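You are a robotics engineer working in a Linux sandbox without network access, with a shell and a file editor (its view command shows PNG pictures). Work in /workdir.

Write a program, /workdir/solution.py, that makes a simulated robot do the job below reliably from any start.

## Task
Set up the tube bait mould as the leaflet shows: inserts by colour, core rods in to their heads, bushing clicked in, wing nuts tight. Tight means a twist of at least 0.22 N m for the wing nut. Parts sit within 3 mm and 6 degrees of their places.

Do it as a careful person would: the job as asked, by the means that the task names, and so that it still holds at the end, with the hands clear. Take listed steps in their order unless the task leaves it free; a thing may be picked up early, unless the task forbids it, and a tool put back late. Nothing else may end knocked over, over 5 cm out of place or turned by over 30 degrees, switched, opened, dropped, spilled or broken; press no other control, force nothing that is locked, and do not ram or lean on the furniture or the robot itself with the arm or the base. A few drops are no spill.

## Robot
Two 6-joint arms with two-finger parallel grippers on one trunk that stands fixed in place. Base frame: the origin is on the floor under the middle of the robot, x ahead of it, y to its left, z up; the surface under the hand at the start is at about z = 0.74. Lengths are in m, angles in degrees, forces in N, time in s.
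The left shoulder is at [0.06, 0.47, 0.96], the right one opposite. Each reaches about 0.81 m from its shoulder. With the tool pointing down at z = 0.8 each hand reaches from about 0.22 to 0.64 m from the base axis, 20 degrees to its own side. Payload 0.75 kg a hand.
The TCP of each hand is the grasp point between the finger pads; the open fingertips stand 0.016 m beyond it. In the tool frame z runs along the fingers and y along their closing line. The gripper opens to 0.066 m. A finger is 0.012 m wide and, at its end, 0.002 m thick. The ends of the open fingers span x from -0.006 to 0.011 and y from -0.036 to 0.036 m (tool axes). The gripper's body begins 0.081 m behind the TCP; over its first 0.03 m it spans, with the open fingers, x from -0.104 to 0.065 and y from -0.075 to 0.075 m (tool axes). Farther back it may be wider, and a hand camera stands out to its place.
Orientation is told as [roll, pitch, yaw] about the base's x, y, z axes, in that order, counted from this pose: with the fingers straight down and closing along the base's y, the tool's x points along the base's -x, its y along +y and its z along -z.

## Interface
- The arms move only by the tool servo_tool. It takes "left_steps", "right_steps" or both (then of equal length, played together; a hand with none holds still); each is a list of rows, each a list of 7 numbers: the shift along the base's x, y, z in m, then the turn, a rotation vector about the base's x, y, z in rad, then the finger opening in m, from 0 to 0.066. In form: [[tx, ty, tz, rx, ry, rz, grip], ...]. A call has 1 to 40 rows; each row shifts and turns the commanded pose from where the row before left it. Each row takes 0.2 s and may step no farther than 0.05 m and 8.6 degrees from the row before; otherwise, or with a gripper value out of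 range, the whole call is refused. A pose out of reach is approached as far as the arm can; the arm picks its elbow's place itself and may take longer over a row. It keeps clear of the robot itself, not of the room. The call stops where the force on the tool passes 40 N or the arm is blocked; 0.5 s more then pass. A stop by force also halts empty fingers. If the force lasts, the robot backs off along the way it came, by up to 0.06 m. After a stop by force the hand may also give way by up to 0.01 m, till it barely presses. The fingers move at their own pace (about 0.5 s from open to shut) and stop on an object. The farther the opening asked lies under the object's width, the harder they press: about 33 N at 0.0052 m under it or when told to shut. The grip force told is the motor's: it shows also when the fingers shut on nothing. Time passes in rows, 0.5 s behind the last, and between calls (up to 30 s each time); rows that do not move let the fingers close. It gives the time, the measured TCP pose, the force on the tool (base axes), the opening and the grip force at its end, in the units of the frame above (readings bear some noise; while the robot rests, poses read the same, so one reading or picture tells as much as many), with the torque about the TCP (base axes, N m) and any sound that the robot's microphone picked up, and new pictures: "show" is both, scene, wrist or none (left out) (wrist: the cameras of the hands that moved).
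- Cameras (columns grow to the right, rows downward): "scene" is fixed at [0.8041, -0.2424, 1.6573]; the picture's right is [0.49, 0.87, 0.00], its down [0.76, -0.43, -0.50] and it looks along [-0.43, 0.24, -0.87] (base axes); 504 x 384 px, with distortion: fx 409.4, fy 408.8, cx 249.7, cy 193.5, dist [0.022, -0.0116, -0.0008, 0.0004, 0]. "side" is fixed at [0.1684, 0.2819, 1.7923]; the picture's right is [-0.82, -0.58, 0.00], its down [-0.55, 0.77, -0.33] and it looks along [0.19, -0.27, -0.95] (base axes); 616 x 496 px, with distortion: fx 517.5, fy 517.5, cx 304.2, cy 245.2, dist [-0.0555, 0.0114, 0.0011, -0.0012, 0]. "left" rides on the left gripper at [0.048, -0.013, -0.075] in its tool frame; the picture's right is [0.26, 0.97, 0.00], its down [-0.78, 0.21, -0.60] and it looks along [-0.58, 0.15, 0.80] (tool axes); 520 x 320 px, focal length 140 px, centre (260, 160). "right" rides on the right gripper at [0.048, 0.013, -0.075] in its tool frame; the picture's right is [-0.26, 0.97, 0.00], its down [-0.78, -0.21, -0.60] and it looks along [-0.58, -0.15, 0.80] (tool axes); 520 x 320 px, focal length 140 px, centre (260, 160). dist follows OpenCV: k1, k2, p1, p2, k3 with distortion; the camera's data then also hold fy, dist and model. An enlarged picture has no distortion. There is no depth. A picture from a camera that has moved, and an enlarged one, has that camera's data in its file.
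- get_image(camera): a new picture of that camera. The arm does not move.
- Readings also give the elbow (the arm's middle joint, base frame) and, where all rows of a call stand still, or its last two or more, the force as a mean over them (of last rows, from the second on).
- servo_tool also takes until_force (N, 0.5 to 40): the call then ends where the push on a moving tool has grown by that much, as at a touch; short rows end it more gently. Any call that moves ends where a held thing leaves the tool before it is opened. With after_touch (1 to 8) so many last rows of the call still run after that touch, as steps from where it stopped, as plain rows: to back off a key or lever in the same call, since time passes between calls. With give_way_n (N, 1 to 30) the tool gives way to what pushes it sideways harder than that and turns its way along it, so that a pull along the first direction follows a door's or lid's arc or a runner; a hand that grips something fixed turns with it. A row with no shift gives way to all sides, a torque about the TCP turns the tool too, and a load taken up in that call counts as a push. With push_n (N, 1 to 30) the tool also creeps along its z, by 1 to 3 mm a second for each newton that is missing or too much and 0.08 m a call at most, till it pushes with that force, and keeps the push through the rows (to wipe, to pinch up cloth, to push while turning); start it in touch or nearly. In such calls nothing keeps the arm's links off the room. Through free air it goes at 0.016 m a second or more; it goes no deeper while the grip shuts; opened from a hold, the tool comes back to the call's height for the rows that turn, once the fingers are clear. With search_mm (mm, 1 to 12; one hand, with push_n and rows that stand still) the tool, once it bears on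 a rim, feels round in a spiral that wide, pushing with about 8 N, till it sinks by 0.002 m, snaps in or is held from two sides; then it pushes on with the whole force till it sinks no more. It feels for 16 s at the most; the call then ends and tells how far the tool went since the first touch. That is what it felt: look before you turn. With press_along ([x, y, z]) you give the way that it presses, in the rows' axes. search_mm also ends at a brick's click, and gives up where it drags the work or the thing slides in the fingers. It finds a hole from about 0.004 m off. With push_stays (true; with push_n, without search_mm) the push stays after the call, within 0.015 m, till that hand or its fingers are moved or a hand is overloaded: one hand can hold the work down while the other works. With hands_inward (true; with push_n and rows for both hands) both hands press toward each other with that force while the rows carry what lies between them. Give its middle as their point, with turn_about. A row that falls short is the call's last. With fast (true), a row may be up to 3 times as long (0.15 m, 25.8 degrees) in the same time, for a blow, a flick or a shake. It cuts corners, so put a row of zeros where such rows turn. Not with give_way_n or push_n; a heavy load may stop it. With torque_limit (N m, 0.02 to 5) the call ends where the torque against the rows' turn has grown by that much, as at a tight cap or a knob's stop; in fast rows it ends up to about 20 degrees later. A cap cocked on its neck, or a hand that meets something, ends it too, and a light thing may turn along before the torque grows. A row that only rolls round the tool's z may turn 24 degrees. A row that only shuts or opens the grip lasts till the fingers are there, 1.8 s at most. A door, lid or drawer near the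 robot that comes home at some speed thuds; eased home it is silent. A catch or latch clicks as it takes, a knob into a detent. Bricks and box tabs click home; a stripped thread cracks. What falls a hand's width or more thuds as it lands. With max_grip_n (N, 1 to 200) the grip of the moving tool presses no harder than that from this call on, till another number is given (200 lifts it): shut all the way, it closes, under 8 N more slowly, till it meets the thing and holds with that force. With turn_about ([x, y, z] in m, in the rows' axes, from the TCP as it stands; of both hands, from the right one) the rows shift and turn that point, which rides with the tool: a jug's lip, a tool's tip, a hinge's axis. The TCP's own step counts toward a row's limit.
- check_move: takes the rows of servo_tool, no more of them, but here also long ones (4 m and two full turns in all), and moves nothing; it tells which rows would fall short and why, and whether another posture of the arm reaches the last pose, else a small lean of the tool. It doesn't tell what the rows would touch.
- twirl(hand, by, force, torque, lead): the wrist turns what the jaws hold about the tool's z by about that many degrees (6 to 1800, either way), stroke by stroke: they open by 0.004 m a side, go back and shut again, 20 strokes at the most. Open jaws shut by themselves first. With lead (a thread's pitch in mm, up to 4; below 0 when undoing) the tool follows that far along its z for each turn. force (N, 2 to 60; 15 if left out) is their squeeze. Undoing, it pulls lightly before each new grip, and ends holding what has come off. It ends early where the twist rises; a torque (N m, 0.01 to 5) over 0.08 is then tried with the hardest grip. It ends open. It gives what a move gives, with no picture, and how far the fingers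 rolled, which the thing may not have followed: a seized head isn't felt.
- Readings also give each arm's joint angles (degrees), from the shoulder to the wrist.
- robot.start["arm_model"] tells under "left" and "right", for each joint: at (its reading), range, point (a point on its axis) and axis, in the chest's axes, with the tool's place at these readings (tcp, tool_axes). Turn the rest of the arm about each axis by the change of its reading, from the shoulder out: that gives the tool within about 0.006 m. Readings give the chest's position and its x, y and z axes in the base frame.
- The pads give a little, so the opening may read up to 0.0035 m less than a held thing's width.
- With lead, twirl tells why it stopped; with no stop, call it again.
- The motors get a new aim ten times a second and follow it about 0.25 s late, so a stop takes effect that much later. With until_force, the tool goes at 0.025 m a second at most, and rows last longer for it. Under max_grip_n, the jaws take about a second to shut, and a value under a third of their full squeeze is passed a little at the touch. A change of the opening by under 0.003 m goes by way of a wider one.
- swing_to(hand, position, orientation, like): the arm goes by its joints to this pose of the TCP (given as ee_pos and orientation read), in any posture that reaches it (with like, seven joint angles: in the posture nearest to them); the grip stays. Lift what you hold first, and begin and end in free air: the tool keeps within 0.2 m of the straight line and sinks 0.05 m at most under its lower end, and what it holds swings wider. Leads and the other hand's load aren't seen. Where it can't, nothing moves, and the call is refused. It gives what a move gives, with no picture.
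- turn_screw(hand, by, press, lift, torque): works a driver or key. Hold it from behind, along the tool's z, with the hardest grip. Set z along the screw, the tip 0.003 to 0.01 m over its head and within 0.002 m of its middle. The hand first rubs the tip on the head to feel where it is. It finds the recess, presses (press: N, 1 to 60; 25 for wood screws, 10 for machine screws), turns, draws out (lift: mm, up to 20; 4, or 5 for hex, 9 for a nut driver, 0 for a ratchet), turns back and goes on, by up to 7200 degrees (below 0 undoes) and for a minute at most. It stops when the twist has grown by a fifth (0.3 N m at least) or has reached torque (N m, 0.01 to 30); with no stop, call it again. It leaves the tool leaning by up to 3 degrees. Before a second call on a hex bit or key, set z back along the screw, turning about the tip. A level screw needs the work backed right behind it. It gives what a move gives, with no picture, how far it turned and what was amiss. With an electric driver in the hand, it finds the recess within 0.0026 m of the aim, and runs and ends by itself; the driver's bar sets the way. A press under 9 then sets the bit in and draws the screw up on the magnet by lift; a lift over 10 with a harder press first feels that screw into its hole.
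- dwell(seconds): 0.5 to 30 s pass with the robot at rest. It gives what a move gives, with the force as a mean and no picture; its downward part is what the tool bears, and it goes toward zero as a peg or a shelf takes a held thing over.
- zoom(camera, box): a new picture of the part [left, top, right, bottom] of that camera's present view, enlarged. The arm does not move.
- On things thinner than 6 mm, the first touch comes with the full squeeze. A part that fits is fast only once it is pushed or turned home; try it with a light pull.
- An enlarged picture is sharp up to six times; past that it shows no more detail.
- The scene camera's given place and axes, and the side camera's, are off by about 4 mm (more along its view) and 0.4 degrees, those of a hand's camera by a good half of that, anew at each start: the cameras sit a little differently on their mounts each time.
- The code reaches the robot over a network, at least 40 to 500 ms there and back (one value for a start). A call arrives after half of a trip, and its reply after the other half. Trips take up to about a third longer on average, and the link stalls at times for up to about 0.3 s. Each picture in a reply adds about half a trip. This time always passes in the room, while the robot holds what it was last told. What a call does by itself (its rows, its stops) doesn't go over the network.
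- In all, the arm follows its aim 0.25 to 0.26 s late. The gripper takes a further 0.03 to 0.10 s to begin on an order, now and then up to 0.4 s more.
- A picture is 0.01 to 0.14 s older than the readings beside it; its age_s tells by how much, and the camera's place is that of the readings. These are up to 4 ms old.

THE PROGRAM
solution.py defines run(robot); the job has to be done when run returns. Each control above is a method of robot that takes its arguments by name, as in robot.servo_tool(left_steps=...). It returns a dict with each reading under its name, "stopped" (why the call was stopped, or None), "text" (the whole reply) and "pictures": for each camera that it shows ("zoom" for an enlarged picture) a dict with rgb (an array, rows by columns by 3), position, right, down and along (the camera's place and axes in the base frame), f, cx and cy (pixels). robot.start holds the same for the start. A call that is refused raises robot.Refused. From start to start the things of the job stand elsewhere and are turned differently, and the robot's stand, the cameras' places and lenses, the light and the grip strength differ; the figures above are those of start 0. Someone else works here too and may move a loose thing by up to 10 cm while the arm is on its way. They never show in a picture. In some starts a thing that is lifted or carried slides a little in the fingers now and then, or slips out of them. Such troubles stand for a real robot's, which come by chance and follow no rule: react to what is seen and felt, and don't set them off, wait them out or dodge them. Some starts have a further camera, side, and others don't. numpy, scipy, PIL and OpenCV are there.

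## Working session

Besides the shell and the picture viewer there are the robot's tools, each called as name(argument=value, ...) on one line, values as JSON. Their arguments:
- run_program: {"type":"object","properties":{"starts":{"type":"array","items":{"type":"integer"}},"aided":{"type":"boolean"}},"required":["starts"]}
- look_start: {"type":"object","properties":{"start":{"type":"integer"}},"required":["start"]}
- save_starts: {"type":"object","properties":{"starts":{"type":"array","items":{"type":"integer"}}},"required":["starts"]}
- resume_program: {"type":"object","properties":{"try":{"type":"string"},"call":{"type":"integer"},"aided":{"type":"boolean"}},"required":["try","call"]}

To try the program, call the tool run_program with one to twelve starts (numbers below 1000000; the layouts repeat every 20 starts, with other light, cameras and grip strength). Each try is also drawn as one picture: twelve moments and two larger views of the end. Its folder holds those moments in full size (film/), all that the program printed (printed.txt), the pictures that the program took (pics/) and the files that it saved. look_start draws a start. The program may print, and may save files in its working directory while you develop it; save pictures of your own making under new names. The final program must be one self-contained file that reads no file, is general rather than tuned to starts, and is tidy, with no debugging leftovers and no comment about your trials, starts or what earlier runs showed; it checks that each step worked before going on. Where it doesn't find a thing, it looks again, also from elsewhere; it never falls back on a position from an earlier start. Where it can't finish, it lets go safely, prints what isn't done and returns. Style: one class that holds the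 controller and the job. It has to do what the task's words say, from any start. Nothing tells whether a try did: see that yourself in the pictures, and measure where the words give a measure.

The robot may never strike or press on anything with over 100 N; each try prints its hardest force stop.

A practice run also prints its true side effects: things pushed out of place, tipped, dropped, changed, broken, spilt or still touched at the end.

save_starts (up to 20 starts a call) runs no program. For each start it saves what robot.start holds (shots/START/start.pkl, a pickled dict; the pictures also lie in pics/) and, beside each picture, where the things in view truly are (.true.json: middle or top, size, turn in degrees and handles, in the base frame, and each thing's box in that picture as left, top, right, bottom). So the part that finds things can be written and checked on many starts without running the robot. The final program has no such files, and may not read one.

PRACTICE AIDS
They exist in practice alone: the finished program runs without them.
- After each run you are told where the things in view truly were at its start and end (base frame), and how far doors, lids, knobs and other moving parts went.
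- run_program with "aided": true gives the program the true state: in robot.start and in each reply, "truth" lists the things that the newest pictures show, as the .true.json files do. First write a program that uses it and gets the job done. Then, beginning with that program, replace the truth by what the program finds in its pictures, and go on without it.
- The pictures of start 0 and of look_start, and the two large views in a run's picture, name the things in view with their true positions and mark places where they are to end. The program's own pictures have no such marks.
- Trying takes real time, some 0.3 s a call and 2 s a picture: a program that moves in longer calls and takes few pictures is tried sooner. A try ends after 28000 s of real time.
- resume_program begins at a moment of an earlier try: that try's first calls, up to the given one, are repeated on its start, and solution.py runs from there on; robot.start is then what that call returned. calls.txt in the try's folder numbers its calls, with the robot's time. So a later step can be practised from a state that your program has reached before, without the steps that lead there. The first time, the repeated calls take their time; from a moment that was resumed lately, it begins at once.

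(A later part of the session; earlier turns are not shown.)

```bash
cd /workdir; cat dev/core.py dev/harness.py dev/exp.py; cat dev/cfg.json; ls runs | tail -20; cat solution.py
```

```text
"""Loads the pieces of the program for development."""
import glob,pickle,sys,os,time,traceback
SRC=os.environ.get('SRC','/workdir/src')
_src=''.join(open(f).read() for f in sorted(glob.glob(SRC+'/*.py')))
open('/workdir/dev/_built.py','w').write(_src) if os.getcwd().startswith('/workdir/dev') else None
import linecache
linecache.cache['built']=(len(_src),None,_src.splitlines(True),'built')
exec(compile(_src,'built','exec'))
from PIL import Image
np.set_printoptions(precision=4,suppress=True,linewidth=200)
def overlay(shot,items,crop=None,k=2,size=None,dot=14):
    im=cv2.resize(shot.rgb,None,fx=k,fy=k,interpolation=cv2.INTER_CUBIC)
    allp=[]
    for model,pose in items:
        e=visible_edges(shot,model,pose)
        if len(e)==0: continue
        uv=pixels(shot,carry(pose,e[:,:3])); allp.append(uv)
        for p in uv: cv2.circle(im,(int(p[0]*k*16-8),int(p[1]*k*16-8)),dot,(255,0,255),-1,cv2.LINE_AA,4)
    if crop and allp:
        uv=np.vstack(allp)*k; c=(uv.min(0)+uv.max(0))/2; r=np.ptp(uv,axis=0).max()*.6+8
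        im=cv2.resize(cv2.getRectSubPix(im,(int(2*r),int(2*r)),tuple(map(float,c))),(crop,crop),interpolation=cv2.INTER_AREA)
    return im
def grid(ims,cols,f='/workdir/v/a.png'):
    h=max(i.shape[0] for i in ims);w=max(i.shape[1] for i in ims)
    W=np.zeros((h*((len(ims)+cols-1)//cols),w*cols,3),np.uint8)
    for k,i in enumerate(ims): W[k//cols*h:k//cols*h+i.shape[0],k%cols*w:k%cols*w+i.shape[1]]=i
    Image.fromarray(W).save(f)
def mm(v): return np.round(np.asarray(v)*1000,1)
def tw(t): return f'{mm(t[:3])}mm {np.round(t[3:]/DEG,2)}deg'
"""Development wrapper: logs every call, keeps checkpoints, replays logs offline."""
from core import *
import json
class Proxy:
    def __init__(s,robot,n0=0):
        s.robot=robot; s.start=robot.start; s.Refused=getattr(robot,'Refused',RuntimeError); s.n=n0
        s.f=open('calls.pkl','wb'); pickle.dump(('start',{},robot.start),s.f); s.out=open('log.txt','w'); s.last=robot.start
    def p(s,*a): print(f'[{s.n}]',*a,file=s.out,flush=True)
    def __getattr__(s,name):
        def f(**kw):
            r=getattr(s.robot,name)(**kw); s.n+=1
            pickle.dump((name,kw,{**r,'pictures':{c:{k:v for k,v in q.items() if k!='rgb'} for c,q in r.get('pictures',{}).items()}},s.n),s.f); s.f.flush()
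            if 'left_ee_pos' in r: s.last=r
            t=[l for l in r['text'].split('\n') if l and not l.startswith(('clock','left_','right_','chest','left joints','right joints'))]
            if name!='zoom' and (r['stopped'] or t): s.p('   ',name,'stopped:',r['stopped'],'|',' / '.join(t)[:400])
            return r
        return f
def true_things(start):
    out={}
    for f in glob.glob(f'/workdir/shots/{start%20}/pics/*.true.json'):
        for t in json.load(open(f))['things']: out[(t['name'],tuple(t['centre']))]=t
    return list(out.values())
def start_number(): return int(os.getcwd().rsplit('start',1)[1].split('_')[0])
def true_mould(start):
    rods=sorted(t['centre'] for t in true_things(start) if t['name']=='core rod')
    w=sorted(t['centre'] for t in true_things(start) if 'washer' in t['name'])
    return frame([w[0][0]+.075,min(a[1] for a in w)-.225,.777])
def load_calls(d):
    f=open(d+'/calls.pkl','rb'); L=[]
    while True:
        try: L.append(pickle.load(f))
        except EOFError: return L
def load_shot(d,n,L=None):
    L=L or load_calls(d); c=L[n]; cam,p=list(c[2]['pictures'].items())[0]
    if 'rgb' not in p: p=dict(p,rgb=np.array(Image.open(sorted(glob.glob(d+'/pics/*zoom.png'))[sum(x[0]=='zoom' for x in L[:n])]).convert('RGB')))
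    return make_shot(p),c[1].get('camera',cam)
def rectify(shot,origin,u,v,ur,vr,res=0.0001,grid_mm=5,gain=1):
    us=np.arange(*ur,res*1000); vs=np.arange(*vr,res*1000)
    P=origin+(us[None,:,None]*u+vs[:,None,None]*v)*MM
    im=np.clip(sample(shot.rgb,pixels(shot,P)).astype(float)*gain,0,255).astype(np.uint8).copy()
    for a in np.arange(np.ceil(ur[0]/grid_mm)*grid_mm,ur[1],grid_mm):
        k=int(round((a-ur[0])/res/1000)); im[::5,min(k,im.shape[1]-1)]=(255,255,0); cv2.putText(im,'%d'%a,(k,10),0,.35,(255,255,0))
    for a in np.arange(np.ceil(vr[0]/grid_mm)*grid_mm,vr[1],grid_mm):
        k=int(round((a-vr[0])/res/1000)); im[min(k,im.shape[0]-1),::5]=(255,255,0); cv2.putText(im,'%d'%a,(0,k),0,.35,(255,255,0))
    return im
"""Runs the program with logging, overlays and checkpoints."""
from harness import *
import core
def instrument(J,R):
    p=R.p; truth={}; os.makedirs('o',exist_ok=True)
    def pic(tag,shots,model,pose):
        try: Image.fromarray(np.hstack([overlay(s,[(model,pose)],crop=200,dot=12) for s in shots])).save(f'o/{R.n:04d}_{tag}.jpg',quality=88)
        except Exception as e: p('pic failed',e)
    def wrap(name,after=None,before=None):
        f=getattr(J,name)
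        def g(*a,**k):
            b=before(*a,**k) if before else None
            r=f(*a,**k)
            if after: after(r,b,*a,**k)
            return r
        setattr(J,name,g)
    shots=[]; last={}
    def looked(r,b,*a,**k): shots.append(r); del shots[:-4]; last['look']=r
    wrap('look',looked); mine=[]
    def looked_at(r,b,*a,**k): mine.append(r); del mine[:-2]
    wrap('look_at',looked_at)
    for nm in('match','agree','fit'):
        def mk(nm,f):
            def g(*a,**k):
                r=f(*a,**k); last[nm]=r; last.setdefault(nm+'s',[]).append(r); del last[nm+'s'][:-40]; return r
            return g
        setattr(core,nm,mk(nm,getattr(core,nm)))
    def short(k): return k.name.split()[-1]
    def desc(T): return f'cam {np.arcsin(-T[2,0])/DEG:.0f} yaw {heading(-T[:3,0])/DEG:.0f} tilt {np.arcsin(T[2,1])/DEG:.0f}'
    def ex0(t): last['agrees']=[]; return t.pose.copy(),t.score
    def ex(r,b,t):
        A=last['agrees']; best=max(A,key=lambda f:f.score)
        p('examine',short(t.kind),r,f'{b[1]:.2f}>{A[0].score:.2f}>{t.score:.2f} n{len(A)}',mm(middle_of(t)),'moved',mm(middle_of(t)-carry(b[0],t.kind.shape.middle)),'z',t.pose[:3,2].round(2),'tint',np.round(t.tint,2))
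        pic('ex_'+short(t.kind),mine,t.kind.shape,t.pose if r else best.pose)
    wrap('examine',ex,ex0)
    def sm(r,b,arm,c):
        f=last['match']
        if r is None or r.surprise>2.5*MM or f.score<.6: p('   mould',arm.name,None if r is None else mm(r.surprise),f'{f.score:.2f}',f.count,mm(J.mould.pose[:3,3]),round(heading(J.mould.pose[:3,0])/DEG,2))
        if r is None: Image.fromarray(overlay(last['look'],[(J.landmark.shape,J.mould.pose)],k=1,dot=8)).save(f'o/{R.n:04d}_mould.jpg')
    wrap('see_mould',sm)
    wrap('calibrate',lambda r,b,arm:p('calibrated',arm.name,r,(J.errors[arm.slot][:6]/DEG).round(1),mm(J.mould.pose[:3,3])))
    def sl0(arm): last['fits']=[]; return arm.load.held.copy()
    def sl(r,b,arm):
        p('   load',[round(f.score,2) for f in last['fits']],tw(difference(arm.load.held,b)),'w',mm(arm.width)); pic('load_'+short(arm.load.kind),mine[-1:],arm.load.kind.shape,arm.load.pose)
    wrap('see_load',sl,sl0)
    def pk0(t,m): p('PICK',short(t.kind),m.arm.name,mm(middle_of(t)),desc(t.pose@m.hold))
    wrap('pick',None,pk0)
    def st(r,b,arm,pose,tol,tries=3):
        if last.get('match') is not last.get('shown') and not arm.load and last['match'].count<400: last['shown']=f=last['match']; p('   match',f'{f.score:.2f}',tw(f.twist))
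        if r>tol*1.5: p('   settle left',mm(difference(pose,J.tool(arm))[:3]),'calls',R.n-b)
    wrap('settle',st,lambda *a:R.n)
    wrap('lay_down',None,lambda arm,place:p('LAY',arm.name,mm(place[:3,3]),desc(place@inverse(arm.load.held))))
    wrap('seat',None,lambda arm,s,t:p('SEAT',arm.name,desc(J.mould.pose@s.seat@t@inverse(arm.load.held))))
    sink=J.sink
    def sink2(arm,goal):
        f=J.follow; o=[mm(J.tool(arm)[:3,3]-goal[:3,3]).tolist()]
        def f2(a,poses,free=True): f(a,poses,free); o.append((len(poses),*mm(J.tool(arm)[:3,3]-goal[:3,3]).tolist()))
        J.follow=f2
        try: sink(arm,goal)
        finally: J.follow=f; p('   sink',*o)
    J.sink=sink2
    wrap('press_home',lambda r,b,s:p('   pressed',s.snapped),lambda s:p('PRESS',short(s.kind)))
    wrap('misfit',lambda r,b,s:p('   misfit',tw(r)))
    def sw(r,b,arm,s): p('   wings',round(heading(s.thing.pose[:3,0])/DEG%180),mm(carry(inverse(J.mould.pose),s.thing.pose[:3,3])),round(max(f.score for f in last['fits'][-12:]),2)); pic('wings',shots[-1:],s.kind.shape,s.thing.pose)
    wrap('see_wings',sw)
    wrap('roll',lambda r,b,arm,start,angles,**k:p('   roll',round(angles[-1]/DEG),round(r[0]/DEG),'q6',round(arm.q[5]/DEG),'tq',round(J.twist(arm),2),(r[1] or'')[:40]) if angles[-1]>0 else None)
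    wrap('find',None,lambda s,near=None:p('find',short(s.kind),None if near is None else mm(near)))
    wrap('recover',None,lambda:p('RECOVER'))
    wrap('scan',None,lambda k,near,reach=1:p('scan',[short(x) for x in k],mm(near),reach))
    def save():
        for k in J.kinds.values(): k.shape.templates.clear()
        for a in J.arms: a.view.maps={}
        pickle.dump({k:v for k,v in vars(J).items() if k!='robot' and not callable(v)},open(f'ck_{R.n}.pkl','wb')); p('CHECKPOINT',R.last['clock'],'cpu',round(time.process_time()),time.strftime('%H:%M:%S'))
    wrap('take_stock',lambda r,b:(p('mat',mm(J.mat).tolist(),len(J.sighted)),setattr(J,'sighted',[]),save()))
    wrap('advance',lambda r,b,s:(p('DONE',J.steps.index(s) if 0 else [x is s for x in J.steps].index(True),short(s.kind)),save()) if s.done else None)
    core.print=lambda *a:(p('PRINT',*a),print(*a))
def restore(J,f):
    d=pickle.load(open(f,'rb')); K=J.kinds
    for k in('kinds','fingers','hand','rough_hand'): d.pop(k)
    fresh=J.steps; vars(J).update(d); J.landmark=K[J.landmark.name]
    for t in J.things+J.steps: t.kind=K[t.kind.name]
    for s,n in zip(J.steps,fresh):
        for k,v in vars(n).items(): vars(s).setdefault(k,v)
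    J.get_bearings_=J.get_bearings
def run(robot):
    cfg=json.load(open('/workdir/dev/cfg.json')); n0=0; ck=None
    if robot.start['clock']>0: ck=cfg[str(start_number())]; n0=int(ck.rsplit('_',1)[1][:-4])
    R=Proxy(robot,n0)
    if ck:
        R.start=pickle.load(open(os.path.dirname(ck)+'/start.pkl','rb'))
    pickle.dump(R.start,open('start.pkl','wb'))
    J=MouldSetter(R)
    if ck: restore(J,ck); J.take(robot.start)
    instrument(J,R)
    try: J.run()
    except BaseException: R.p(traceback.format_exc()); raise
    R.p('END',R.last['clock'],'cpu',round(time.process_time()),time.strftime('%H:%M:%S'))
{}
019_start1
020_start1
021_start1
022_start1
023_start1
024_start1
025_start1
026_start1
027_start12
027_start15
027_start3
027_start4
027_start6
027_start8
028_start4
028_start6
029_start1
029_start17
029_start4
029_start6
import sys
sys.path.insert(0,'/workdir/dev')
from exp import run
```

```bash
cd /workdir/runs; for s in 1 4; do echo == $s; cut -c1-190 029_start$s/log.txt | awk '!(/PRINT Trying again: no way/ && c++>1) && !(/RECOVER/ && d++>3)' | head -150; done
```

```text
== 1
[0] scan ['mould'] [450.   0.   0.] 1
[9]    mould left 10.1 0.82 543 [433.7   0.  777.2] -0.62
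[12]    mould left 10.2 0.79 484 [437.9  -0.3 777.4] -0.24
[14]    mould left 2.9 0.82 400 [437.4   0.2 777.3] -0.17
[19] calibrated left True [-0.3  0.3 -0.3  0.5 -0.8 -1.5] [437.8  -0.3 777.3]
[22]    mould right 17.1 0.80 570 [439.1  -0.  777.4] -0.07
[32] calibrated right True [ 0.3  0.2 -0.4 -0.4 -1.3  4.2] [439.6   0.1 777.2]
[32] scan ['lid', 'rod', 'nut', 'insert', 'bushing', 'pin', 'washer'] [ 450. -500.    0.] 1
[224] find lid None
[224] scan ['lid'] [439.6   0.1 777.2] 1
[224] scan ['lid'] [439.6   0.1 777.2] 1
[228] examine lid True 0.86>0.83>0.83 n1 [488.8 290.3 783.9] moved [-0.8 -0.4  0.2] z [ 0. -0.  1.] tint [0.01 0.  ]
[228] find rod None
[228] scan ['rod'] [439.6   0.1 777.2] 1
[228] scan ['rod'] [439.6   0.1 777.2] 1
[233] examine rod True 0.82>0.59>0.76 n9 [ 480.6 -189.5  765.8] moved [ 1.5 -0.7  4.6] z [1.   0.   0.01] tint [0.04 0.04]
[233] find rod None
[233] scan ['rod'] [439.6   0.1 777.2] 1
[233] scan ['rod'] [439.6   0.1 777.2] 1
[237] examine rod True 0.79>0.45>0.73 n9 [ 481.5 -342.   765.3] moved [ 1.  -6.3  7. ] z [ 1. -0.  0.] tint [0.05 0.04]
[237] find rod None
[237] scan ['rod'] [439.6   0.1 777.2] 1
[237] scan ['rod'] [439.6   0.1 777.2] 1
[241] examine rod True 0.79>0.72>0.72 n17 [ 481.1 -265.9  764.7] moved [3.2 2.8 8.7] z [ 1.   -0.01 -0.04] tint [0.03 0.04]
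[241] find rod None
[241] scan ['rod'] [439.6   0.1 777.2] 1
[241] scan ['rod'] [439.6   0.1 777.2] 1
[245] examine rod True 0.79>0.38>0.76 n9 [ 481.  -303.2  766.2] moved [ 0.4 -6.4  7.1] z [1.   0.   0.01] tint [0.03 0.03]
[245] find rod None
[245] scan ['rod'] [439.6   0.1 777.2] 1
[245] scan ['rod'] [439.6   0.1 777.2] 1
[251] examine rod False 0.77>0.22>0.43 n17 [700.1 179.5 749.3] moved [0. 0. 0.] z [ 0.24  0.97 -0.05] tint [0.03 0.03]
[256] examine rod False 0.73>0.36>0.43 n17 [631.  125.1 760.2] moved [0. 0. 0.] z [ 0.28  0.96 -0.05] tint [0.03 0.03]
[261] examine rod False 0.69>0.52>0.52 n17 [ 666.  -446.7  758.6] moved [0. 0. 0.] z [-1.   -0.04 -0.05] tint [ 0.03 -0.01]
[267] examine rod False 0.69>0.22>0.48 n17 [699.7 179.9 751. ] moved [0. 0. 0.] z [0.23 0.97 0.  ] tint [0.03 0.03]
[272] examine rod False 0.68>0.52>0.52 n17 [ 669.  -482.6  753.8] moved [0. 0. 0.] z [-1.    0.03 -0.05] tint [ 0.03 -0.01]
[279] examine rod False 0.68>0.37>0.53 n17 [443.5 102.9 755.7] moved [0. 0. 0.] z [-1.   -0.07 -0.06] tint [-0.03  0.04]
[283] examine rod False 0.67>0.36>0.45 n17 [628.1 114.3 760.2] moved [0. 0. 0.] z [-0.24 -0.97 -0.05] tint [0.03 0.03]
[287] examine rod False 0.66>0.42>0.46 n17 [465.2 398.9 743.7] moved [0. 0. 0.] z [ 1.   -0.03 -0.06] tint [-0.03  0.07]
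[291] examine rod False 0.66>0.53>0.53 n17 [665.4 446.8 755.7] moved [0. 0. 0.] z [-1.    0.03 -0.05] tint [0.64 0.81]
[296] examine rod True 0.64>0.57>0.80 n9 [ 480.6 -265.3  765.6] moved [ 21.1 -45.5  -4.8] z [1.   0.   0.01] tint [0.05 0.05]
[300] examine rod False 0.64>0.09>0.55 n17 [722.1 -76.9 741.7] moved [0. 0. 0.] z [ 0.3   0.95 -0.05] tint [0.03 0.02]
[313] examine rod True 0.80>0.76>0.76 n9 [ 480.8 -227.3  765.6] moved [1.1 4.4 6.3] z [ 1.  0. -0.] tint [0.05 0.04]
[313] find nut None
[313] scan ['nut'] [439.1   0.3 777.3] 1
[313] scan ['nut'] [439.1   0.3 777.3] 1
[318] examine nut True 0.83>0.74>0.74 n9 [363.5 334.7 769.1] moved [-1.  -1.6  1.2] z [0. 0. 1.] tint [0.32 0.4 ]
[318] find nut None
[318] scan ['nut'] [439.1   0.3 777.3] 1
[318] scan ['nut'] [439.1   0.3 777.3] 1
[322] examine nut True 0.77>0.75>0.75 n9 [519.  145.4 770. ] moved [-1.1 -0.2  1.9] z [0.02 0.02 1.  ] tint [0.38 0.42]
[322] find insert None
[322] scan ['insert'] [439.1   0.3 777.3] 1
[322] scan ['insert'] [439.1   0.3 777.3] 1
[327] examine insert True 0.86>0.77>0.77 n9 [ 384.3 -275.4  759.7] moved [-0.6  0.2  0.2] z [0. 0. 1.] tint [0.82 0.04]
[327] find insert None
[327] scan ['insert'] [439.1   0.3 777.3] 1
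[327] scan ['insert'] [439.1   0.3 777.3] 1
[331] examine insert True 0.86>0.78>0.78 n9 [ 400.  -370.5  760.2] moved [-0.4  0.  -1.3] z [-0.01  0.01  1.  ] tint [0.49 0.52]
[331] find insert None
[331] scan ['insert'] [439.1   0.3 777.3] 1
[331] scan ['insert'] [439.1   0.3 777.3] 1
[335] examine insert True 0.84>0.78>0.78 n9 [ 281.2 -179.1  759.1] moved [-0.3 -1.2  0.8] z [-0.03  0.01  1.  ] tint [-0.3   0.36]
[335] find insert None
[335] scan ['insert'] [439.1   0.3 777.3] 1
[335] scan ['insert'] [439.1   0.3 777.3] 1
[339] examine insert True 0.80>0.72>0.78 n9 [ 315.6 -306.8  759.7] moved [-0.  -0.3  4.2] z [-0.01 -0.    1.  ] tint [-0.45 -0.36]
[339] find insert None
[339] scan ['insert'] [439.1   0.3 777.3] 1
[339] scan ['insert'] [439.1   0.3 777.3] 1
[343] examine insert False 0.82>0.42>0.42 n17 [ 359.7 -224.8  760.1] moved [0. 0. 0.] z [-0.01  0.    1.  ] tint [ 0.08 -0.49]
[347] examine insert False 0.73>0.06>0.21 n17 [ 359.7 -224.8  760. ] moved [0. 0. 0.] z [ 0.  0. -1.] tint [ 0.07 -0.47]
[351] examine insert False 0.71>0.08>0.17 n17 [ 357.4 -228.2  761.6] moved [0. 0. 0.] z [0.59 0.81 0.01] tint [ 0.07 -0.47]
[355] examine insert False 0.70>0.07>0.11 n17 [ 359.6 -220.   750.3] moved [0. 0. 0.] z [ 0.8 -0.6  0. ] tint [ 0.08 -0.5 ]
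[359] examine insert False 0.58>0.08>0.13 n17 [ 366.8 -214.6  763.3] moved [0. 0. 0.] z [-0.59 -0.81  0.01] tint [ 0.06 -0.39]
[412] examine insert True 0.84>0.69>0.71 n17 [ 281.4 -254.   758.9] moved [ 0.3 -0.1  2.5] z [-0.01  0.02 -1.  ] tint [ 0.09 -0.42]
[412] find bushing None
[412] scan ['bushing'] [439.1   0.3 777.3] 1
[412] scan ['bushing'] [439.1   0.3 777.3] 1
[418] examine bushing True 0.79>0.65>0.65 n17 [ 429.7 -131.7  762.5] moved [-0.4 -0.9  0.2] z [-0.01 -0.    1.  ] tint [0.47 0.47]
[418] find pin None
[418] scan ['pin'] [439.3   0.3 777.2] 1
[418] scan ['pin'] [439.3   0.3 777.2] 1
[423] examine pin True 0.76>0.74>0.74 n9 [315.7 341.7 765.4] moved [-0.6 -1.   0.2] z [ 0. -0.  1.] tint [-0.01  0.05]
[423] find pin None
[423] scan ['pin'] [439.3   0.3 777.2] 1
[423] scan ['pin'] [439.3   0.3 777.2] 1
[428] examine pin False 0.72>0.13>0.58 n17 [ 317.9 -309.9  736.4] moved [0. 0. 0.] z [-0.94 -0.35  0.  ] tint [-0.35 -0.29]
[434] examine pin False 0.72>0.18>0.41 n17 [657.2 152.1 767.5] moved [0. 0. 0.] z [ 0. -0.  1.] tint [0.26 0.21]
[439] examine pin False 0.71>0.39>0.43 n17 [ 385.1 -276.7  741.4] moved [0. 0. 0.] z [ 0.69 -0.72 -0.01] tint [0.62 0.05]
[444] examine pin False 0.71>0.22>0.42 n17 [392.2 154.9 761.5] moved [0. 0. 0.] z [-0.02  0.    1.  ] tint [0.03 0.07]
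[448] examine pin False 0.69>0.05>0.27 n16 [699.6 189.5 756.6] moved [0. 0. 0.] z [-0.38 -0.93 -0.  ] tint [0.03 0.03]
[452] examine pin False 0.69>0.23>0.40 n17 [348.  153.2 759.9] moved [0. 0. 0.] z [-0.01 -0.01  1.  ] tint [0.03 0.07]
[457] examine pin False 0.69>0.17>0.42 n17 [690.9 152.8 763.9] moved [0. 0. 0.] z [-0.25 -0.97 -0.  ] tint [0.03 0.03]
[461] examine pin True 0.69>0.75>0.75 n9 [541.1  -4.8 765.9] moved [-0.4  1.4  6.6] z [0.   0.01 1.  ] tint [-0.04  0.06]
[461] find washer None
[461] scan ['washer'] [439.3   0.3 777.2] 1
[461] scan ['washer'] [439.3   0.3 777.2] 1
[465] examine washer True 0.79>0.73>0.73 n2 [363.7 275.2 761. ] moved [-0.8 -0.3  0.3] z [ 0.02 -0.01  1.  ] tint [ 0.01 -0.01]
[465] find washer None
[465] scan ['washer'] [439.3   0.3 777.2] 1
[465] scan ['washer'] [439.3   0.3 777.2] 1
[469] examine washer True 0.73>0.78>0.78 n2 [363.6 224.8 762.4] moved [-0.8 -0.5  1.3] z [0.01 0.02 1.  ] tint [ 0.01 -0.01]
[469] mat [[237.6, 398.0], [242.9, -400.2], [581.3, -398.0], [576.0, 400.2]] 2573
[469] CHECKPOINT 1118.2 cpu 322 00:26:16
[469]    misfit [136.8  79.8 -12.3]mm [-0.8   0.05  0.  ]deg
[469] PICK pin right [541.1  -4.8 765.9] cam 29 yaw 45 tilt -1
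[474]    match 0.76 [-0.6  0.2  0.2]mm [ 0.6   0.06 -0.02]deg
[482]    load [0.83, 0.83, 0.78, 0.84] [-0.3 -0.5  1.2]mm [-0.25 -0.09  0.14]deg w 10.6
[482] SEAT right cam 30 yaw 105 tilt -0
[485]    load [0.8, 0.8, 0.8, 0.79] [ 0.  -0.   0.4]mm [ 0.01  0.14 -0.01]deg w 10.6
[490]    load [0.8, 0.8, 0.8, 0.56] [-0. -0. -0.]mm [-0.   -0.08  0.  ]deg w 10.6
[497]    sink [-0.3, 0.2, 10.6] (3, -1.0, -0.4, 7.9) (3, 0.8, 1.0, 4.7) (3, 0.9, 0.8, 2.0) (3, 1.0, 0.8, -0.4)
[505] examine pin True 0.75>0.74>0.74 n9 [404.6 -84.7 778.2] moved [-1.  -0.7 -5.7] z [0. 0. 1.] tint [0.01 0.01]
[505]    misfit [ 0.2  0.  -0.1]mm [-0.1   0.19  0.  ]deg
[505] DONE 0 pin
[505] CHECKPOINT 1177.3 cpu 331 00:28:02
[505]    misfit [-158.3  256.5  -12.8]mm [0.28 0.04 0.  ]deg
[505] PICK pin left [315.7 341.7 765.4] cam -5 yaw -30 tilt 0
[510]    match 0.73 [0.1 0.2 1.1]mm [-0.46 -1.14  0.09]deg
[516]    load [0.82, 0.62, 0.81, 0.81] [ 0.1 -0.   0.3]mm [-1.36  0.25 -0.13]deg w 10.6
[516] SEAT left cam -5 yaw 90 tilt -1
[519]    load [0.63, 0.56, 0.65, 0.48] [ 0.4 -0.3  0.9]mm [0.76 0.13 0.05]deg w 10.6
[523]    load [0.66, 0.71, 0.69, 0.65] [-0.  -0.   0.1]mm [0.27 0.24 0.02]deg w 10.6
[527]    settle left [-0.8 -1.5  0.4] calls 4
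[530]    sink [0.8, 1.5, 10.6] (3, 0.1, 0.1, 6.1) (3, 0.3, -0.6, 2.8) (3, 0.7, -0.5, 0.3)
[538] examine pin True 0.74>0.68>0.68 n17 [474.2  84.7 778.2] moved [-0.8  0.  -6.3] z [0.03 0.02 1.  ] tint [0.01 0.  ]
[538]    misfit [ 0.1 -0.6  0.1]mm [-1.2   1.67  0.  ]deg
[538] DONE 1 pin
[538] CHECKPOINT 1235.4 cpu 343 00:29:50
[538]    misfit [ -28.4 -331.5  -15.3]mm [ -0.06   0.07 -46.66]deg
[538] PICK insert right [ 384.3 -275.4  759.7] cam -30 yaw 133 tilt 0
[542]    match 0.67 [-0.3 -0.4 -1.7]mm [-0.56  0.51 -0.39]deg
[547]    load [0.72, 0.68, 0.68, 0.69] [ 1.  -0.8 -0.6]mm [-0.31  0.03 -0.59]deg w 18.7
[547] SEAT right cam -30 yaw 179 tilt -1
[550]    load [0.73, 0.75, 0.76, 0.68] [ 0.4  0.2 -0.9]mm [0.68 0.08 0.4 ]deg w 18.7
[551]    settle left [ 0.7  0.1 -2.5] calls 1
[553]    load [0.79, 0.79, 0.79, 0.7] [ 0.  -0.1 -0.1]mm [ 0.22 -0.03  0.24]deg w 18.7
[561]    sink [0.2, 0.3, 8.0] (3, 0.4, 1.2, 6.5) (3, 0.5, 0.9, 3.8) (3, 0.5, 0.8, 1.6) (3, 0.7, 0.8, 0.1)
[569] examine insert True 0.77>0.50>0.78 n9 [414.1  67.7 765.6] moved [  1.4  10.9 -14.7] z [-0.01 -0.19  0.98] tint [0.4  0.02]
[569]    misfit [ 2.1 11.9 -9.5]mm [11.21 -0.77 -0.18]deg
[569] PRINT Trying again: no way to take the insert.
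[569] RECOVER
[570]    misfit [ 2.1 11.9 -9.5]mm [11.21 -0.77 -0.18]deg
[570] PRINT Trying again: no way to take the insert.
[570] RECOVER
[571]    misfit [ 2.1 11.9 -9.5]mm [11.21 -0.77 -0.18]deg
[571] RECOVER
[572]    misfit [ 2.1 11.9 -9.5]mm [11.21 -0.77 -0.18]deg
[572] RECOVER
== 4
[0] scan ['mould'] [450.   0.   0.] 1
[9]    mould left 38.1 0.82 534 [492.6  58.6 777.2] 0.61
[12]    mould left 5.1 0.84 535 [493.2  58.1 777. ] 0.13
[18] calibrated left True [-0.8  0.3 -0.1  5.1 -1.4 -0.3] [493.5  57.3 776.7]
[21]    mould right 19.9 0.81 549 [488.3  52.4 776.6] -0.23
[24]    mould right 6.3 0.82 435 [489.1  52.2 776.8] -0.12
[30] calibrated right True [-0.2  0.  -0.4  1.7 -2.  -3.1] [490.7  53.7 776.8]
[30] scan ['lid', 'rod', 'nut', 'insert', 'bushing', 'pin', 'washer'] [ 450. -500.    0.] 1
[266] find lid None
[266] scan ['lid'] [490.7  53.7 776.8] 1
[266] scan ['lid'] [490.7  53.7 776.8] 1
[270] examine lid True 0.86>0.84>0.84 n1 [539.5 344.1 783.2] moved [-0.  -1.6  0.9] z [ 0.02 -0.01  1.  ] tint [-0.02 -0.03]
[270] find rod None
[270] scan ['rod'] [490.7  53.7 776.8] 1
[270] scan ['rod'] [490.7  53.7 776.8] 1
[275] examine rod True 0.83>0.56>0.75 n9 [ 533.7 -135.9  765.3] moved [ 4.6 -2.9  9.7] z [1.   0.01 0.01] tint [0.01 0.01]
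[275] find rod None
[275] scan ['rod'] [490.7  53.7 776.8] 1
[275] scan ['rod'] [490.7  53.7 776.8] 1
[279] examine rod True 0.82>0.75>0.75 n9 [ 533.5 -173.8  766.3] moved [-0.2 -0.1  2.3] z [1.   0.   0.01] tint [0.01 0.01]
[279] find rod None
[279] scan ['rod'] [490.7  53.7 776.8] 1
[279] scan ['rod'] [490.7  53.7 776.8] 1
[283] examine rod True 0.81>0.76>0.76 n9 [ 533.7 -211.8  765.8] moved [-3.1  0.2  6.6] z [1. 0. 0.] tint [0.02 0.02]
[283] find rod None
[283] scan ['rod'] [490.7  53.7 776.8] 1
[283] scan ['rod'] [490.7  53.7 776.8] 1
[287] examine rod True 0.80>0.40>0.72 n9 [ 534.3 -288.1  766.2] moved [-2.3  2.3  7.4] z [ 1.    0.01 -0.01] tint [0.   0.03]
[287] find rod None
[287] scan ['rod'] [490.7  53.7 776.8] 1
[287] scan ['rod'] [490.7  53.7 776.8] 1
[291] examine rod True 0.80>0.44>0.76 n9 [ 533.9 -250.1  766.2] moved [-3.6  1.1  8.5] z [1. 0. 0.] tint [0.02 0.02]
[291] find nut None
[291] scan ['nut'] [490.7  53.7 776.8] 1
[291] scan ['nut'] [490.7  53.7 776.8] 1
[296] examine nut True 0.82>0.75>0.75 n9 [570.4 199.3 769.7] moved [-0.4 -0.8  1.1] z [0.01 0.   1.  ] tint [0.44 0.46]
[296] find nut None
[296] scan ['nut'] [490.7  53.7 776.8] 1
[296] scan ['nut'] [490.7  53.7 776.8] 1
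[300] examine nut True 0.74>0.43>0.75 n9 [414.4 389.5 768. ] moved [ 3.4 -1.4  4.9] z [0.02 0.   1.  ] tint [0.43 0.47]
[300] find insert None
[300] scan ['insert'] [490.7  53.7 776.8] 1
[300] scan ['insert'] [490.7  53.7 776.8] 1
[305] examine insert True 0.82>0.77>0.77 n9 [ 423.3 -226.2  759.4] moved [-0.1  0.6 -0.5] z [ 0.   -0.01  1.  ] tint [0.78 0.02]
[305] find insert None
[305] scan ['insert'] [490.7  53.7 776.8] 1
[305] scan ['insert'] [490.7  53.7 776.8] 1
[309] examine insert True 0.81>0.73>0.73 n9 [ 404.5 -278.4  759.7] moved [0.1 0.4 0.7] z [ 0.01 -0.01  1.  ] tint [0.44 0.48]
[309] find insert None
[309] scan ['insert'] [490.7  53.7 776.8] 1
[309] scan ['insert'] [490.7  53.7 776.8] 1
[313] examine insert True 0.80>0.67>0.67 n17 [ 356.9 -127.9  759.1] moved [0.8 0.9 2.4] z [-0. -0.  1.] tint [-0.34  0.34]
[313] find insert None
[313] scan ['insert'] [490.7  53.7 776.8] 1
[313] scan ['insert'] [490.7  53.7 776.8] 1
[317] examine insert True 0.83>0.70>0.70 n17 [ 329.6 -250.1  759.1] moved [0.4 1.  1.1] z [-0.02 -0.01  1.  ] tint [-0.49 -0.4 ]
[317] find insert None
[317] scan ['insert'] [490.7  53.7 776.8] 1
[317] scan ['insert'] [490.7  53.7 776.8] 1
[321] examine insert True 0.81>0.75>0.75 n9 [ 309.  -160.   758.2] moved [0.1 1.6 1.7] z [-0.02 -0.    1.  ] tint [ 0.05 -0.5 ]
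[321] find bushing None
[321] scan ['bushing'] [490.7  53.7 776.8] 1
[321] scan ['bushing'] [490.7  53.7 776.8] 1
[325] examine bushing True 0.77>0.67>0.67 n17 [385.1 -32.5 761.4] moved [ 0.   1.3 -0.6] z [-0.02 -0.    1.  ] tint [0.43 0.45]
[325] find pin None
[325] scan ['pin'] [490.7  53.7 776.8] 1
[325] scan ['pin'] [490.7  53.7 776.8] 1
[330] examine pin True 0.85>0.24>0.61 n17 [585.6 436.3 768. ] moved [ 6.6 10.9  0.6] z [ 0.03 -1.   -0.06] tint [-0.01 -0.01]
[330] find pin None
[330] scan ['pin'] [490.7  53.7 776.8] 1
[330] scan ['pin'] [490.7  53.7 776.8] 1
[334] examine pin True 0.81>0.77>0.77 n9 [605.2 147.3 765.2] moved [-1.7 -1.9  8.2] z [ 0.02 -0.01  1.  ] tint [-0.07  0.04]
[334] find washer None
[334] scan ['washer'] [490.7  53.7 776.8] 1
[334] scan ['washer'] [490.7  53.7 776.8] 1
[338] examine washer True 0.86>0.70>0.73 n10 [414.2 279.  761.5] moved [-0.  -1.1  4.5] z [ 0.    0.04 -1.  ] tint [-0.06 -0.06]
[338] find washer None
[338] scan ['washer'] [490.7  53.7 776.8] 1
[338] scan ['washer'] [490.7  53.7 776.8] 1
[342] examine washer True 0.79>0.58>0.74 n2 [413.6 329.  761.2] moved [-0.5 -1.9  4.3] z [-0.03 -0.03  1.  ] tint [-0.06 -0.06]
[342] mat [[292.0, -346.0], [632.0, -346.0], [632.0, 454.0], [292.0, 454.0]] 2779
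[342] CHECKPOINT 567.9 cpu 208 00:13:23
[342]    misfit [149.7 178.4 -12.6]mm [0.33 1.27 0.  ]deg
[342] PICK pin left [605.2 147.3 765.2] cam 19 yaw -31 tilt -0
[345]    match 0.76 [ 0.4 -0.1 -0.3]mm [-0.06 -1.1  -0.01]deg
[346]    settle left [-0.6  0.5 -1.5] calls 1
[351]    load [0.84, 0.83, 0.84, 0.78] [ 0.7 -0.5 -0.3]mm [-0.09  0.43  0.02]deg w 10.4
[351] SEAT left cam 20 yaw -45 tilt -0
[354]    load [0.83, 0.84, 0.83, 0.8] [ 0.1  0.1 -0.3]mm [-0.03 -0.03  0.02]deg w 10.4
[357]    load [0.83, 0.83, 0.83, 0.61] [ 0.1 -0.  -0.2]mm [ 0.11 -0.07 -0.04]deg w 10.4
[361]    settle left [-0.1 -0.7  0.4] calls 4
[366]    sink [0.1, 0.7, 10.6] (3, 2.3, -2.0, 8.5) (3, 1.9, -2.2, 8.1) (25, 1.5, -1.7, 7.8) (25, 0.5, 0.2, 3.2) (25, 0.1, 0.3, -5.0)
[374] examine pin True 0.77>0.78>0.78 n9 [456.  -31.6 777.7] moved [-0.2 -0.1 -1. ] z [ 0.   -0.01  1.  ] tint [-0.03 -0.03]
[374]    misfit [-0.1  0.1 -0. ]mm [0.54 0.13 0.  ]deg
[374] DONE 0 pin
[374] CHECKPOINT 623.9 cpu 217 00:15:52
[374]    misfit [ 60.1 297.8  -9.8]mm [-86.34  -1.27   0.  ]deg
[374] PRINT Trying again: no way to take the guide pin.
[374] RECOVER
[375]    misfit [ 60.1 297.8  -9.8]mm [-86.34  -1.27   0.  ]deg
[375] PRINT Trying again: no way to take the guide pin.
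[375] RECOVER
[376]    misfit [ 60.1 297.8  -9.8]mm [-86.34  -1.27   0.  ]deg
[376] RECOVER
[377]    misfit [ 60.1 297.8  -9.8]mm [-86.34  -1.27   0.  ]deg
[377] RECOVER
[378]    misfit [ 60.1 297.8  -9.8]mm [-86.34  -1.27   0.  ]deg
[379]    misfit [ 60.1 297.8  -9.8]mm [-86.34  -1.27   0.  ]deg
[380]    misfit [ 60.1 297.8  -9.8]mm [-86.34  -1.27   0.  ]deg
[381]    misfit [ 60.1 297.8  -9.8]mm [-86.34  -1.27   0.  ]deg
[382]    misfit [ 60.1 297.8  -9.8]mm [-86.34  -1.27   0.  ]deg
[383]    misfit [ 60.1 297.8  -9.8]mm [-86.34  -1.27   0.  ]deg
[384]    misfit [ 60.1 297.8  -9.8]mm [-86.34  -1.27   0.  ]deg
[385]    misfit [ 60.1 297.8  -9.8]mm [-86.34  -1.27   0.  ]deg
[386]    misfit [ 60.1 297.8  -9.8]mm [-86.34  -1.27   0.  ]deg
[387]    misfit [ 60.1 297.8  -9.8]mm [-86.34  -1.27   0.  ]deg
[388]    misfit [ 60.1 297.8  -9.8]mm [-86.34  -1.27   0.  ]deg
[389]    misfit [ 60.1 297.8  -9.8]mm [-86.34  -1.27   0.  ]deg
[390]    misfit [ 60.1 297.8  -9.8]mm [-86.34  -1.27   0.  ]deg
[391]    misfit [ 60.1 297.8  -9.8]mm [-86.34  -1.27   0.  ]deg
[392]    misfit [ 60.1 297.8  -9.8]mm [-86.34  -1.27   0.  ]deg
[393]    misfit [ 60.1 297.8  -9.8]mm [-86.34  -1.27   0.  ]deg
[394]    misfit [ 60.1 297.8  -9.8]mm [-86.34  -1.27   0.  ]deg
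[395]    misfit [ 60.1 297.8  -9.8]mm [-86.34  -1.27   0.  ]deg
[396]    misfit [ 60.1 297.8  -9.8]mm [-86.34  -1.27   0.  ]deg
[397]    misfit [ 60.1 297.8  -9.8]mm [-86.34  -1.27   0.  ]deg
[398]     servo_tool stopped: None | left hand out of reach, approached as far as the arm can: row 2 (row 2: joint 5 at its end (1 is at the shoulder); short by 0.01 m and 1.0 degrees)
[398] PRINT Trying again: the left arm stopped: out of reach.
[399]    misfit [ 60.1 297.8  -9.8]mm [-86.34  -1.27   0.  ]deg
[400]    misfit [ 60.1 297.8  -9.8]mm [-86.34  -1.27   0.  ]deg
[401]     servo_tool stopped: None | left hand out of reach, approached as far as the arm can: row 4 (row 4: joint 5 at its end (1 is at the shoulder); short by 0.004 m and 0.0 degrees)
[401] PRINT Trying again: the left arm stopped: out of reach.
[402]     servo_tool stopped: None | left hand out of reach, approached as far as the arm can: row 1 (row 1: joint 5 at its end (1 is at the shoulder); short by 0.005 m and 1.0 degrees)
[402] PRINT Trying again: the left arm stopped: out of reach.
[403]     servo_tool stopped: None | left hand out of reach, approached as far as the arm can: row 1 (row 1: joint 5 at its end (1 is at the shoulder); short by 0.004 m and 1.0 degrees)
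[403] PRINT Trying again: the left arm stopped: out of reach.
[404]     servo_tool stopped: None | left hand out of reach, approached as far as the arm can: row 1 (row 1: joint 5 at its end (1 is at the shoulder); short by 0.005 m and 1.0 degrees)
[404] PRINT Trying again: the left arm stopped: out of reach.
[405]     servo_tool stopped: None | left hand out of reach, approached as far as the arm can: row 1 (row 1: joint 5 at its end (1 is at the shoulder); short by 0.005 m and 1.0 degrees)
[405] PRINT Trying again: the left arm stopped: out of reach.
[406]     servo_tool stopped: None | left hand out of reach, approached as far as the arm can: row 1 (row 1: joint 5 at its end (1 is at the shoulder); short by 0.006 m and 1.0 degrees)
[406] PRINT Trying again: the left arm stopped: out of reach.
[407]     servo_tool stopped: None | left hand out of reach, approached as far as the arm can: row 1 (row 1: joint 5 at its end (1 is at the shoulder); short by 0.005 m and 1.0 degrees)
[407] PRINT Trying again: the left arm stopped: out of reach.
[408]     servo_tool stopped: None | left hand out of reach, approached as far as the arm can: row 1 (row 1: joint 5 at its end (1 is at the shoulder); short by 0.004 m and 1.0 degrees)
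[408] PRINT Trying again: the left arm stopped: out of reach.
[409]     servo_tool stopped: None | left hand out of reach, approached as far as the arm can: row 1 (row 1: joint 5 at its end (1 is at the shoulder); short by 0.005 m and 1.0 degrees)
[409] PRINT Trying again: the left arm stopped: out of reach.
[409] PRINT Giving up: too much went wrong.
[412] PRINT Not done: guide pin, insert, insert, insert, insert, insert, core rod, core rod, core rod, core rod, core rod, lid, bushing, washer, washer, wing nut, wing nut.
```

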